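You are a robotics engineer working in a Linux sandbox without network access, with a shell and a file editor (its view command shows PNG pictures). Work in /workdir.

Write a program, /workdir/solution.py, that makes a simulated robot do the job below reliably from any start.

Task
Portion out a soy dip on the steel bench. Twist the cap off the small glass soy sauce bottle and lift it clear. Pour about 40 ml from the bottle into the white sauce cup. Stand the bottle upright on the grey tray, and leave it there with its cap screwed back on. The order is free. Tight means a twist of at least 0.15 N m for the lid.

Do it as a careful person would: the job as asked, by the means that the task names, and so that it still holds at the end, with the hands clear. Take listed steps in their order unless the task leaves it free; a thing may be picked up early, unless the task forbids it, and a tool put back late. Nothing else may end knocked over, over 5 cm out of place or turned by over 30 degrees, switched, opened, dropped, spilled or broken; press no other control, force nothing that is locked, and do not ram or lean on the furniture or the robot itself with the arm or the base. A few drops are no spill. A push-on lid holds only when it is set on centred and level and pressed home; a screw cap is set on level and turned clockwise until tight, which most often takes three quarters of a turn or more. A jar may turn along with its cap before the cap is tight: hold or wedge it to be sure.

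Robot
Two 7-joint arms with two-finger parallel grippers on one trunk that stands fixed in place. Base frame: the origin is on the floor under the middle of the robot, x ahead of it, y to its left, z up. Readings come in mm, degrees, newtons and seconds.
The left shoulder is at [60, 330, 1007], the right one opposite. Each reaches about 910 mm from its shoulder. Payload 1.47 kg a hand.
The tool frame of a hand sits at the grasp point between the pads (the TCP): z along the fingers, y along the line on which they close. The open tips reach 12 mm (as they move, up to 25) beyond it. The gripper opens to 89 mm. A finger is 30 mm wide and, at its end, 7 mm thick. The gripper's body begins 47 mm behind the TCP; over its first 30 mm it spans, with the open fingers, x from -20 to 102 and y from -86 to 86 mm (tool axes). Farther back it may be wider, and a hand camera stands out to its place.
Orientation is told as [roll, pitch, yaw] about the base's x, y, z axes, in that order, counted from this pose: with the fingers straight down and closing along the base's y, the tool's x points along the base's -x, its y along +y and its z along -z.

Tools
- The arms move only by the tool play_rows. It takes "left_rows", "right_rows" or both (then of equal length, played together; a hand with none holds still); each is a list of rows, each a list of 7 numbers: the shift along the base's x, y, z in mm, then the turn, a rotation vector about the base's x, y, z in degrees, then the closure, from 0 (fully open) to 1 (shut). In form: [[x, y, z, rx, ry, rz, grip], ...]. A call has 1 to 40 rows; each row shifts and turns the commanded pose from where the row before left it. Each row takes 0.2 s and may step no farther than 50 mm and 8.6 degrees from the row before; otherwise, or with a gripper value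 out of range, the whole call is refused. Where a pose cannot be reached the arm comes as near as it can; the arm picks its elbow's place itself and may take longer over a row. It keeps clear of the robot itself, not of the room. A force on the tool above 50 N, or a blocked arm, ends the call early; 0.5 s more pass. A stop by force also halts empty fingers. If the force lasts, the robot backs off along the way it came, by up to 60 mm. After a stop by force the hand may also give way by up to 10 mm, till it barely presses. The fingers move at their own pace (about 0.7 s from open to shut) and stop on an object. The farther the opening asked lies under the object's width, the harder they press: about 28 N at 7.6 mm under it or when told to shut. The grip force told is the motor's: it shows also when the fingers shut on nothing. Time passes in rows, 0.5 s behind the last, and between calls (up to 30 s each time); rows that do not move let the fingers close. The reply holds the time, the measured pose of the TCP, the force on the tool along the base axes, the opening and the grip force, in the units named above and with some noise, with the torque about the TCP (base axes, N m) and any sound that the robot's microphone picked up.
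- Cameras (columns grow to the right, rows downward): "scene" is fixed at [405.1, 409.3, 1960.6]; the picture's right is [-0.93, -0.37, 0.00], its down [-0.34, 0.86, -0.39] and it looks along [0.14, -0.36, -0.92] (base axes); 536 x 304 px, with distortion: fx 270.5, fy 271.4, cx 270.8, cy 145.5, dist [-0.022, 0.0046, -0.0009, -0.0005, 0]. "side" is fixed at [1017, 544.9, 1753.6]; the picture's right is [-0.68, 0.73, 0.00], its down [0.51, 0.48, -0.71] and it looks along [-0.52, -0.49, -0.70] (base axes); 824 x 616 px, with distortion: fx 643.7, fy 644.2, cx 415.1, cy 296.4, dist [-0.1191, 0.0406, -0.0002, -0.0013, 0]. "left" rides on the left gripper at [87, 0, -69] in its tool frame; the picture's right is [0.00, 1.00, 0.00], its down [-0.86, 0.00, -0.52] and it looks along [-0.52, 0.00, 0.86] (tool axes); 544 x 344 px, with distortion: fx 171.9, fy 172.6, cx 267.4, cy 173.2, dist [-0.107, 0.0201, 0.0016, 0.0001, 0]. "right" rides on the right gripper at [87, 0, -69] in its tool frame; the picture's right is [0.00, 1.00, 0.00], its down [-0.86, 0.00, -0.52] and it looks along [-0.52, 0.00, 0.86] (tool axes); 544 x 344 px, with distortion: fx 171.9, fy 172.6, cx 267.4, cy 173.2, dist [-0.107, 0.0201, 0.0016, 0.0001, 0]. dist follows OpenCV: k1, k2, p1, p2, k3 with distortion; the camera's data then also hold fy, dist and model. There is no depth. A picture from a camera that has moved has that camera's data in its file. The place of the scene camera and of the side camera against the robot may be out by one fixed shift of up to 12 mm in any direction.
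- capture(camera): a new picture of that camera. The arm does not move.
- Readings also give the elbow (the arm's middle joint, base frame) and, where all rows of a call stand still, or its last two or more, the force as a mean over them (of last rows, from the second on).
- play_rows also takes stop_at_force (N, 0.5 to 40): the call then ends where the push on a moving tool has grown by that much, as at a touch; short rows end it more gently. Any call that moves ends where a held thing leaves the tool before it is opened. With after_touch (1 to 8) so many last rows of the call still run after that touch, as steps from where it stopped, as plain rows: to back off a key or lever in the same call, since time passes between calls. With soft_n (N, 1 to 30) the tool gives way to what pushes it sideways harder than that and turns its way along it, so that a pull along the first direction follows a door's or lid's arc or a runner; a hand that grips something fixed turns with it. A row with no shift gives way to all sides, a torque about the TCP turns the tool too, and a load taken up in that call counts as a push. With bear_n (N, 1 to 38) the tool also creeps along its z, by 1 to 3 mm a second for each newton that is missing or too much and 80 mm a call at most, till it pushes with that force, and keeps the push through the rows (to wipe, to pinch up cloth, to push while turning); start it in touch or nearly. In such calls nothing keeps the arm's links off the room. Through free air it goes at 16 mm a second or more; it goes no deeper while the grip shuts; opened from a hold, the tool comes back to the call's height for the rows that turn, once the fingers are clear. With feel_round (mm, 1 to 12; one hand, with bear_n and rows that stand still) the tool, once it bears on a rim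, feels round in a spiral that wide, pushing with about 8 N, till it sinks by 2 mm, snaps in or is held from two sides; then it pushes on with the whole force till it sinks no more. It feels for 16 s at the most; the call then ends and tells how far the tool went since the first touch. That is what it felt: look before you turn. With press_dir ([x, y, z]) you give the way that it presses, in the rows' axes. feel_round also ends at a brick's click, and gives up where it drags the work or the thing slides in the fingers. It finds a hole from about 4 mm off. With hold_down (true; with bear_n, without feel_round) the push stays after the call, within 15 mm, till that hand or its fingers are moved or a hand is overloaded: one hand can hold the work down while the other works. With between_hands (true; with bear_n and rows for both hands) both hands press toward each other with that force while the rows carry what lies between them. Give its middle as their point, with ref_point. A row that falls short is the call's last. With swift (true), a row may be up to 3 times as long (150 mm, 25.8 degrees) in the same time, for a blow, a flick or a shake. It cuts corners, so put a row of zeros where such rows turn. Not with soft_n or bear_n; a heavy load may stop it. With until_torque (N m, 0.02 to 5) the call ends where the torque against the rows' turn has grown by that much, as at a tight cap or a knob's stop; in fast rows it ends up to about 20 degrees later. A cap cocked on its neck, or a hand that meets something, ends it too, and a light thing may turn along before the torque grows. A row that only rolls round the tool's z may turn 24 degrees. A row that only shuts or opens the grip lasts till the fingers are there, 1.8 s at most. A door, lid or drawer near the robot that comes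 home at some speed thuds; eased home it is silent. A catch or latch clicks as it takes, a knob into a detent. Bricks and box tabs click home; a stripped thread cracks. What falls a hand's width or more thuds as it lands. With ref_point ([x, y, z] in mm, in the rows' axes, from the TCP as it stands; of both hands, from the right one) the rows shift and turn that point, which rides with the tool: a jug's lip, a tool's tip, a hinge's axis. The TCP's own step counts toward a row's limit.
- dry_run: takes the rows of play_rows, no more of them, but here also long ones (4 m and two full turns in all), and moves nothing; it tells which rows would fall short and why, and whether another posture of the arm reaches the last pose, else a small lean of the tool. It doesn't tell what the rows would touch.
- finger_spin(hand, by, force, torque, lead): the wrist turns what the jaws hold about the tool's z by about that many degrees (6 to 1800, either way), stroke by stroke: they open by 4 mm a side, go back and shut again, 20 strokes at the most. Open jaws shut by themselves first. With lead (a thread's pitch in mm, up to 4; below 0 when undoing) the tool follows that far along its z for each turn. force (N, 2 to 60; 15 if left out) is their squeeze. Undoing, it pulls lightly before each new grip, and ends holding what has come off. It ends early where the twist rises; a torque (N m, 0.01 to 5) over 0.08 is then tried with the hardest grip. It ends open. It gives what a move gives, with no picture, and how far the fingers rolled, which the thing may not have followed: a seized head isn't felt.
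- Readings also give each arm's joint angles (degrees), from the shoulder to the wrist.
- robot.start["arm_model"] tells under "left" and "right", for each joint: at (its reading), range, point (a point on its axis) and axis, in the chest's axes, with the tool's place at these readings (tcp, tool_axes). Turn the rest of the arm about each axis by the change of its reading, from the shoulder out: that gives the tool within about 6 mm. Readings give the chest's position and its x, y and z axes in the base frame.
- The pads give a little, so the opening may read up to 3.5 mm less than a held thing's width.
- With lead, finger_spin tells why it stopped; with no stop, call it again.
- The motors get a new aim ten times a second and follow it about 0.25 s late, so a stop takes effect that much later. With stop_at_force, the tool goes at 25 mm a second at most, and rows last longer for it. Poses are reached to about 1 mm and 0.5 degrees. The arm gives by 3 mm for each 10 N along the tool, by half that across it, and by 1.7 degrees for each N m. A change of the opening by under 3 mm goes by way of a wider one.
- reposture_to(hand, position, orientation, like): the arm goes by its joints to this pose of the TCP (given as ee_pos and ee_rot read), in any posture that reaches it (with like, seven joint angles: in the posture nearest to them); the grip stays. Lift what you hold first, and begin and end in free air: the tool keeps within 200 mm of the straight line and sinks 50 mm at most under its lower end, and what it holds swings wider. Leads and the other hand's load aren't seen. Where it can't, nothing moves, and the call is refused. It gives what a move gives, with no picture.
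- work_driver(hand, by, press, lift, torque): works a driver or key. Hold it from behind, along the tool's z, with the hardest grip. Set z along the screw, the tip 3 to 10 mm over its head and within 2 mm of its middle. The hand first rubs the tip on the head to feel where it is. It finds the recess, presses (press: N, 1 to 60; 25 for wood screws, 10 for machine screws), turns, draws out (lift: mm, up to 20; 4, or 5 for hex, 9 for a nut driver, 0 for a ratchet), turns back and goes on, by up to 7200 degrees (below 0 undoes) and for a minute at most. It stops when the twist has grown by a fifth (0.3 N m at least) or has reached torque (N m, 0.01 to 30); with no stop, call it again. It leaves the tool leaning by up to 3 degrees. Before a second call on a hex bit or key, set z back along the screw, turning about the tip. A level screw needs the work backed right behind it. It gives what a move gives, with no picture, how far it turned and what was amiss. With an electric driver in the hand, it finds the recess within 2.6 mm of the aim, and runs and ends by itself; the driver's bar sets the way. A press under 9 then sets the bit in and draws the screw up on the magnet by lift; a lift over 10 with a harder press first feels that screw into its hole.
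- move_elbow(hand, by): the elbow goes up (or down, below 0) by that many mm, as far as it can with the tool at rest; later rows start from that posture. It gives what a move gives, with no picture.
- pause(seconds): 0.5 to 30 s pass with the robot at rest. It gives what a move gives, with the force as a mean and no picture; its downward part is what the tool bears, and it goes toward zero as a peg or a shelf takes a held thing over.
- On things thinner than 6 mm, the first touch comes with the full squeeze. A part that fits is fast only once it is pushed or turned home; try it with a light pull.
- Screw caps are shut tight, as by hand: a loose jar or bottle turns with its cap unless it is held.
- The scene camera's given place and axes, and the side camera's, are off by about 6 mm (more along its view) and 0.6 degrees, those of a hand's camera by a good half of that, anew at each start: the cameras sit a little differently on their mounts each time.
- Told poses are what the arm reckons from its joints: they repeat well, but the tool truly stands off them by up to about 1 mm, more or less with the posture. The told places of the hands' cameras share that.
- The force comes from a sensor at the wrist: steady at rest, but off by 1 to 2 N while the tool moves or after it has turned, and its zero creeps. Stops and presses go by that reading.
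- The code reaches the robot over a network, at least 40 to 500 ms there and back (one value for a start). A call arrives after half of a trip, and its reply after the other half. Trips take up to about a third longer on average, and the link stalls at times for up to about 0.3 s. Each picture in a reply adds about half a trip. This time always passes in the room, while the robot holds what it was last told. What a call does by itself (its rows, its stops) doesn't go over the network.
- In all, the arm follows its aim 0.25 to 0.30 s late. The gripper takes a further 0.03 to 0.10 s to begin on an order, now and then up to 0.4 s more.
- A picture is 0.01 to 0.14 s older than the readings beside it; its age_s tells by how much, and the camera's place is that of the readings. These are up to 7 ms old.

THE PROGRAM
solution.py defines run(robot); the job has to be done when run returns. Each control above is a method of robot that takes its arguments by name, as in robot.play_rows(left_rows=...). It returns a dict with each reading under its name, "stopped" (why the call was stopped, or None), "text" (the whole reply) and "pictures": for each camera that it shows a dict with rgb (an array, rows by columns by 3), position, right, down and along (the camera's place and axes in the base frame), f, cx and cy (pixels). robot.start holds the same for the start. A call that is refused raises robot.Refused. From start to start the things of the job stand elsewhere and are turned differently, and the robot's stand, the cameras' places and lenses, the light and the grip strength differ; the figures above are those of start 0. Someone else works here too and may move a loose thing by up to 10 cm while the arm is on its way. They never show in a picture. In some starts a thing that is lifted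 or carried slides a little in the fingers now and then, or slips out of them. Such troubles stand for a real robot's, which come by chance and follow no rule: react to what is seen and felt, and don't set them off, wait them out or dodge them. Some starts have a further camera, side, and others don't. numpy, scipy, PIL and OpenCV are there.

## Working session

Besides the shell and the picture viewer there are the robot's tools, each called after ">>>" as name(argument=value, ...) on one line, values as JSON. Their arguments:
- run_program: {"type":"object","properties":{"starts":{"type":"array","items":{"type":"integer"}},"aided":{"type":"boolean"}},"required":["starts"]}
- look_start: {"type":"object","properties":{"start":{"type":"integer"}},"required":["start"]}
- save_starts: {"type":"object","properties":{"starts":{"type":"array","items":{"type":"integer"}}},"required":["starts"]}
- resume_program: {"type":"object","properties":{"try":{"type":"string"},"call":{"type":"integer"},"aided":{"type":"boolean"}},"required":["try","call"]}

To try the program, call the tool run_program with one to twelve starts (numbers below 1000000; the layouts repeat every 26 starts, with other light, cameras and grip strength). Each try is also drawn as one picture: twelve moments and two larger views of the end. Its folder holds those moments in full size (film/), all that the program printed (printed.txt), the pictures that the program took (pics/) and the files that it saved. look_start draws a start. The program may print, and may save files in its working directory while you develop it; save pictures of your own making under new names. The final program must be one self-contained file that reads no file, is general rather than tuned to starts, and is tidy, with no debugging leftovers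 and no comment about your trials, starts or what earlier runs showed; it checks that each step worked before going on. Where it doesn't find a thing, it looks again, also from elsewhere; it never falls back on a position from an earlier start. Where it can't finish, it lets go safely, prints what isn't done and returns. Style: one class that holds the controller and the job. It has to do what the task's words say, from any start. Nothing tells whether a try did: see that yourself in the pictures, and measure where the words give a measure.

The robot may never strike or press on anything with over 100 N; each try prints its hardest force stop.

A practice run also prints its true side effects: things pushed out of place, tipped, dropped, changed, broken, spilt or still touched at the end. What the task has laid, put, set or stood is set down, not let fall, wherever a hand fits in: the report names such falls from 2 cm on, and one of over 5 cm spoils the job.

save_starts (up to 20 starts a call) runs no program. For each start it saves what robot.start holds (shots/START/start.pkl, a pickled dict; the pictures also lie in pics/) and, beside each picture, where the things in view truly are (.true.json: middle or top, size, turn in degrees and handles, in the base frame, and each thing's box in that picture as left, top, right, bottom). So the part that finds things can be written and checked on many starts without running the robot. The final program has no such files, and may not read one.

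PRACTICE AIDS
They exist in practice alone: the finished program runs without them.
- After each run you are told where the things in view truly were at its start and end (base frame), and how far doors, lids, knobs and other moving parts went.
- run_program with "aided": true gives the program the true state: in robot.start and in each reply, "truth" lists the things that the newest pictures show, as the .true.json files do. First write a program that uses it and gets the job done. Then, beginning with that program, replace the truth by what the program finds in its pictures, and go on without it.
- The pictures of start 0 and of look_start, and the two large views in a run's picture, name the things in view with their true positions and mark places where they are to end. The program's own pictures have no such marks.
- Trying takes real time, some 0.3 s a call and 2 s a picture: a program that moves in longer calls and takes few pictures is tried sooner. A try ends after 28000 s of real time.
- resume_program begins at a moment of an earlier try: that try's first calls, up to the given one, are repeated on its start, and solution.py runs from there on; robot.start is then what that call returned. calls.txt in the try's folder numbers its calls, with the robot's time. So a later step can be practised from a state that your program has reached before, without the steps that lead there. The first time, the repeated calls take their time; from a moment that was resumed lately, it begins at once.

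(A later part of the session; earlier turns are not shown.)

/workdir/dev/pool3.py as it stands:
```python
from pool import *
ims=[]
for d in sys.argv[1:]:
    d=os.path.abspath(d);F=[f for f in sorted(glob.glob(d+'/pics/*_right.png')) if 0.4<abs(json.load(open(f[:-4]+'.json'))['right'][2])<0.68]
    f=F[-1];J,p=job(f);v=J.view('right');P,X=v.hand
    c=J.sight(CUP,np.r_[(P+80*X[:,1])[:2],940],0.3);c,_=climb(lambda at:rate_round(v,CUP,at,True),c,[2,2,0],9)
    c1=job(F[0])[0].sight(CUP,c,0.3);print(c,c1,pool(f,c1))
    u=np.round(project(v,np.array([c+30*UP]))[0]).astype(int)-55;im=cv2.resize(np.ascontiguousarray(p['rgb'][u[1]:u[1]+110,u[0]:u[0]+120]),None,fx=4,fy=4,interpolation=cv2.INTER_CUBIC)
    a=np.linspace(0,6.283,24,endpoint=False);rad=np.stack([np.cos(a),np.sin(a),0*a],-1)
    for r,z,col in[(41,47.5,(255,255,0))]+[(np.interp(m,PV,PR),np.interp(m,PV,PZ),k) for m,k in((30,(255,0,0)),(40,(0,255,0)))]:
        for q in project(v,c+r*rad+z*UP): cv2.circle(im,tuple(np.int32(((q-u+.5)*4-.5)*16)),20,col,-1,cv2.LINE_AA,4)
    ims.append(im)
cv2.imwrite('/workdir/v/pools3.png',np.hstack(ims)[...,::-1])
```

View /workdir/runs/036_start101/film.png

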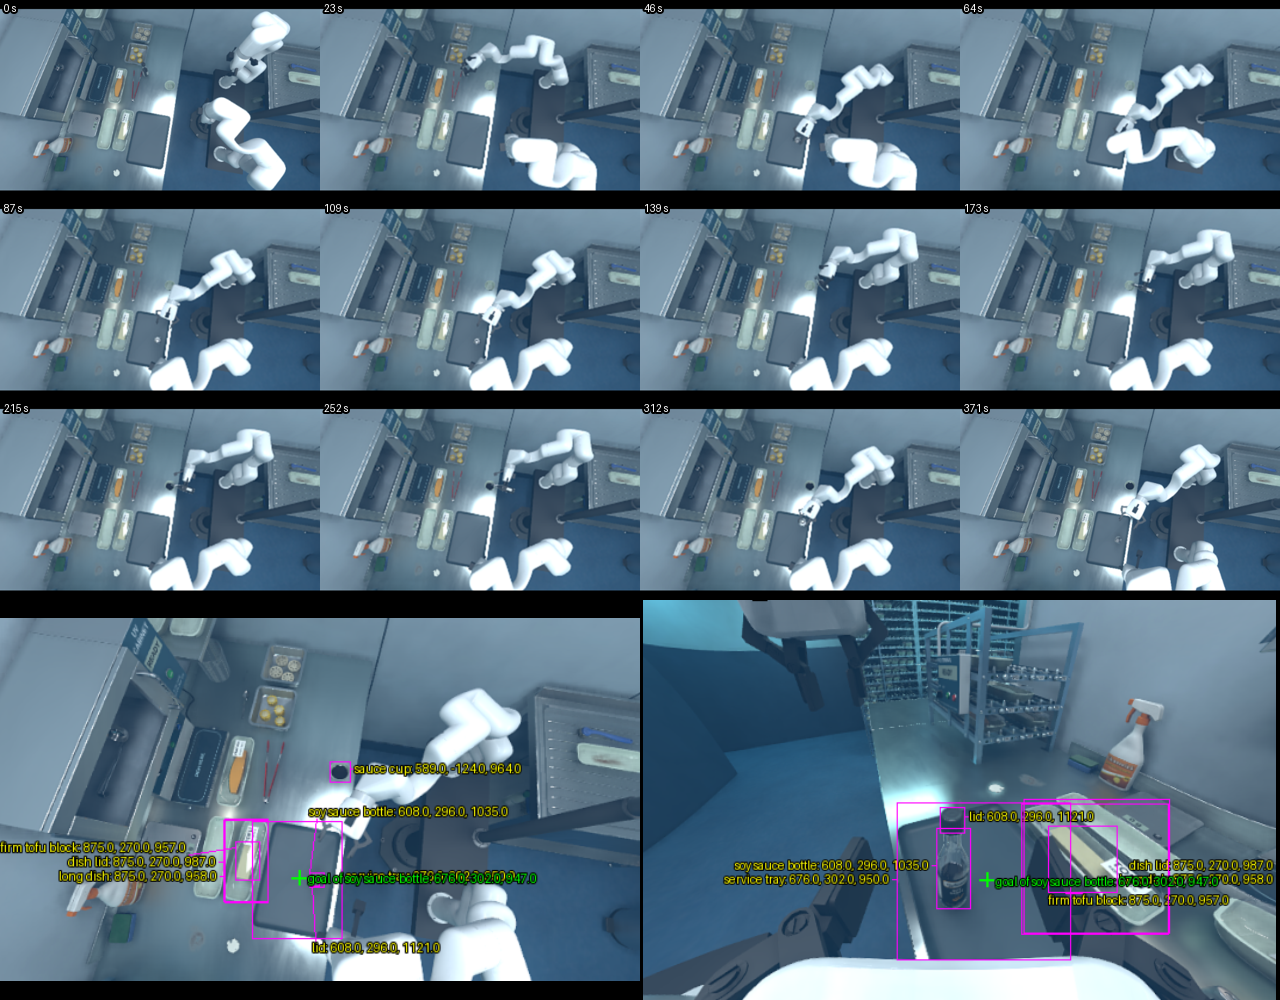

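View /workdir/v/pools.png

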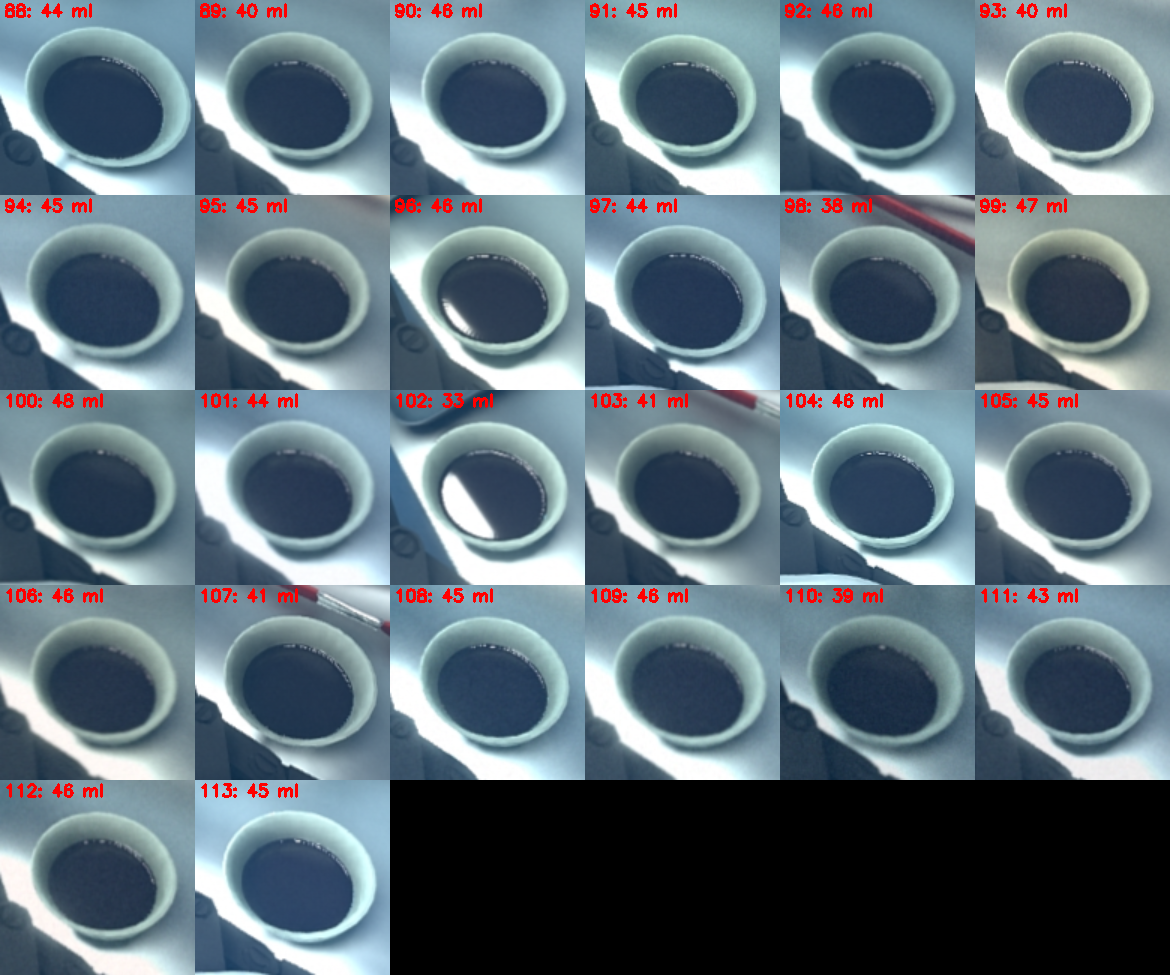

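```bash
cd /workdir && python3 dev/pool3.py runs/036_start102 && cat > solution.py <<'E'
def run(robot):
    print("twist at the last tightening row:", robot.start["left_wrist_torque"], "width", robot.start["left_width"])
    print("after 2 s:", robot.pause(seconds=2)["left_wrist_torque"])
E
```

```text
[571.21  33.04 940.  ] [571.31  33.58 940.  ] 33.162222222222084
```

>>> resume_program(try="036_start104", call=179)

```text
start 104: the program ran to its end; ended at 202 s after 1 calls; force stops 0; side effects: soy is still touched; soy/cap is still touched; picture: runs/038_start104/film.png
truly, at the start (base frame, mm): soy sauce bottle middle [577.0, 53.0, 1031.0], turned 80.0 degrees; sauce cup middle [633.0, -220.0, 964.0], turned -4.0 degrees; service tray middle [676.0, 302.0, 950.0], turned -90.0 degrees; lid middle [577.0, 53.0, 1117.0], turned 80.0 degrees
truly, at the end (base frame, mm): soy sauce bottle middle [605.0, 288.0, 1036.0], turned 83.0 degrees; sauce cup middle [633.0, -220.0, 964.0], turned -4.0 degrees; service tray middle [676.0, 302.0, 950.0], turned -90.0 degrees; lid middle [605.0, 288.0, 1122.0], turned 122.0 degrees; dish lid middle [875.0, 270.0, 987.0], turned -92.0 degrees; firm tofu block middle [875.0, 270.0, 957.0], turned -92.0 degrees; long dish middle [875.0, 270.0, 958.0], turned -92.0 degrees; long dish middle [995.0, 280.0, 958.0], turned -88.0 degrees
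twist at the last tightening row: [0.09, -0.02, 0.44] width 27.4
after 2 s: [0.1, 0.04, 0.42]
```

```bash
cd /workdir && cp dev/prog_v7.py solution.py && cmp solution.py runs/037_start113/solution.py && cmp solution.py runs/035_start88/solution.py && echo "solution.py is the tested version" && grep -nE 'open\(|truth|pickle|print\(|imwrite' solution.py
```

```text
solution.py is the tested version
821:            print(f"Trouble: {trouble}.")
830:                print(f"{verdict}: about {self.poured:.0f} ml poured; the bottle stands capped on the tray.")
840:        print("Not done: " + ", ".join(step for step, done in steps.items() if not done) + ".")
```

View /workdir/v/pools3.png

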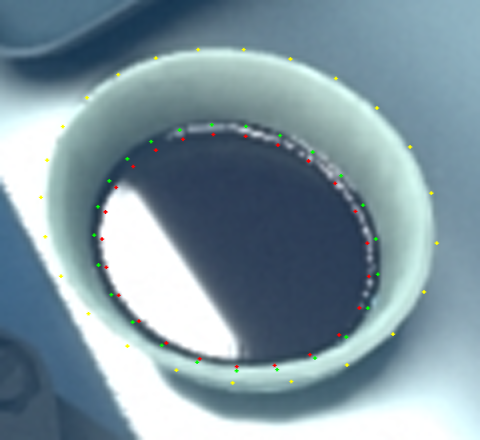

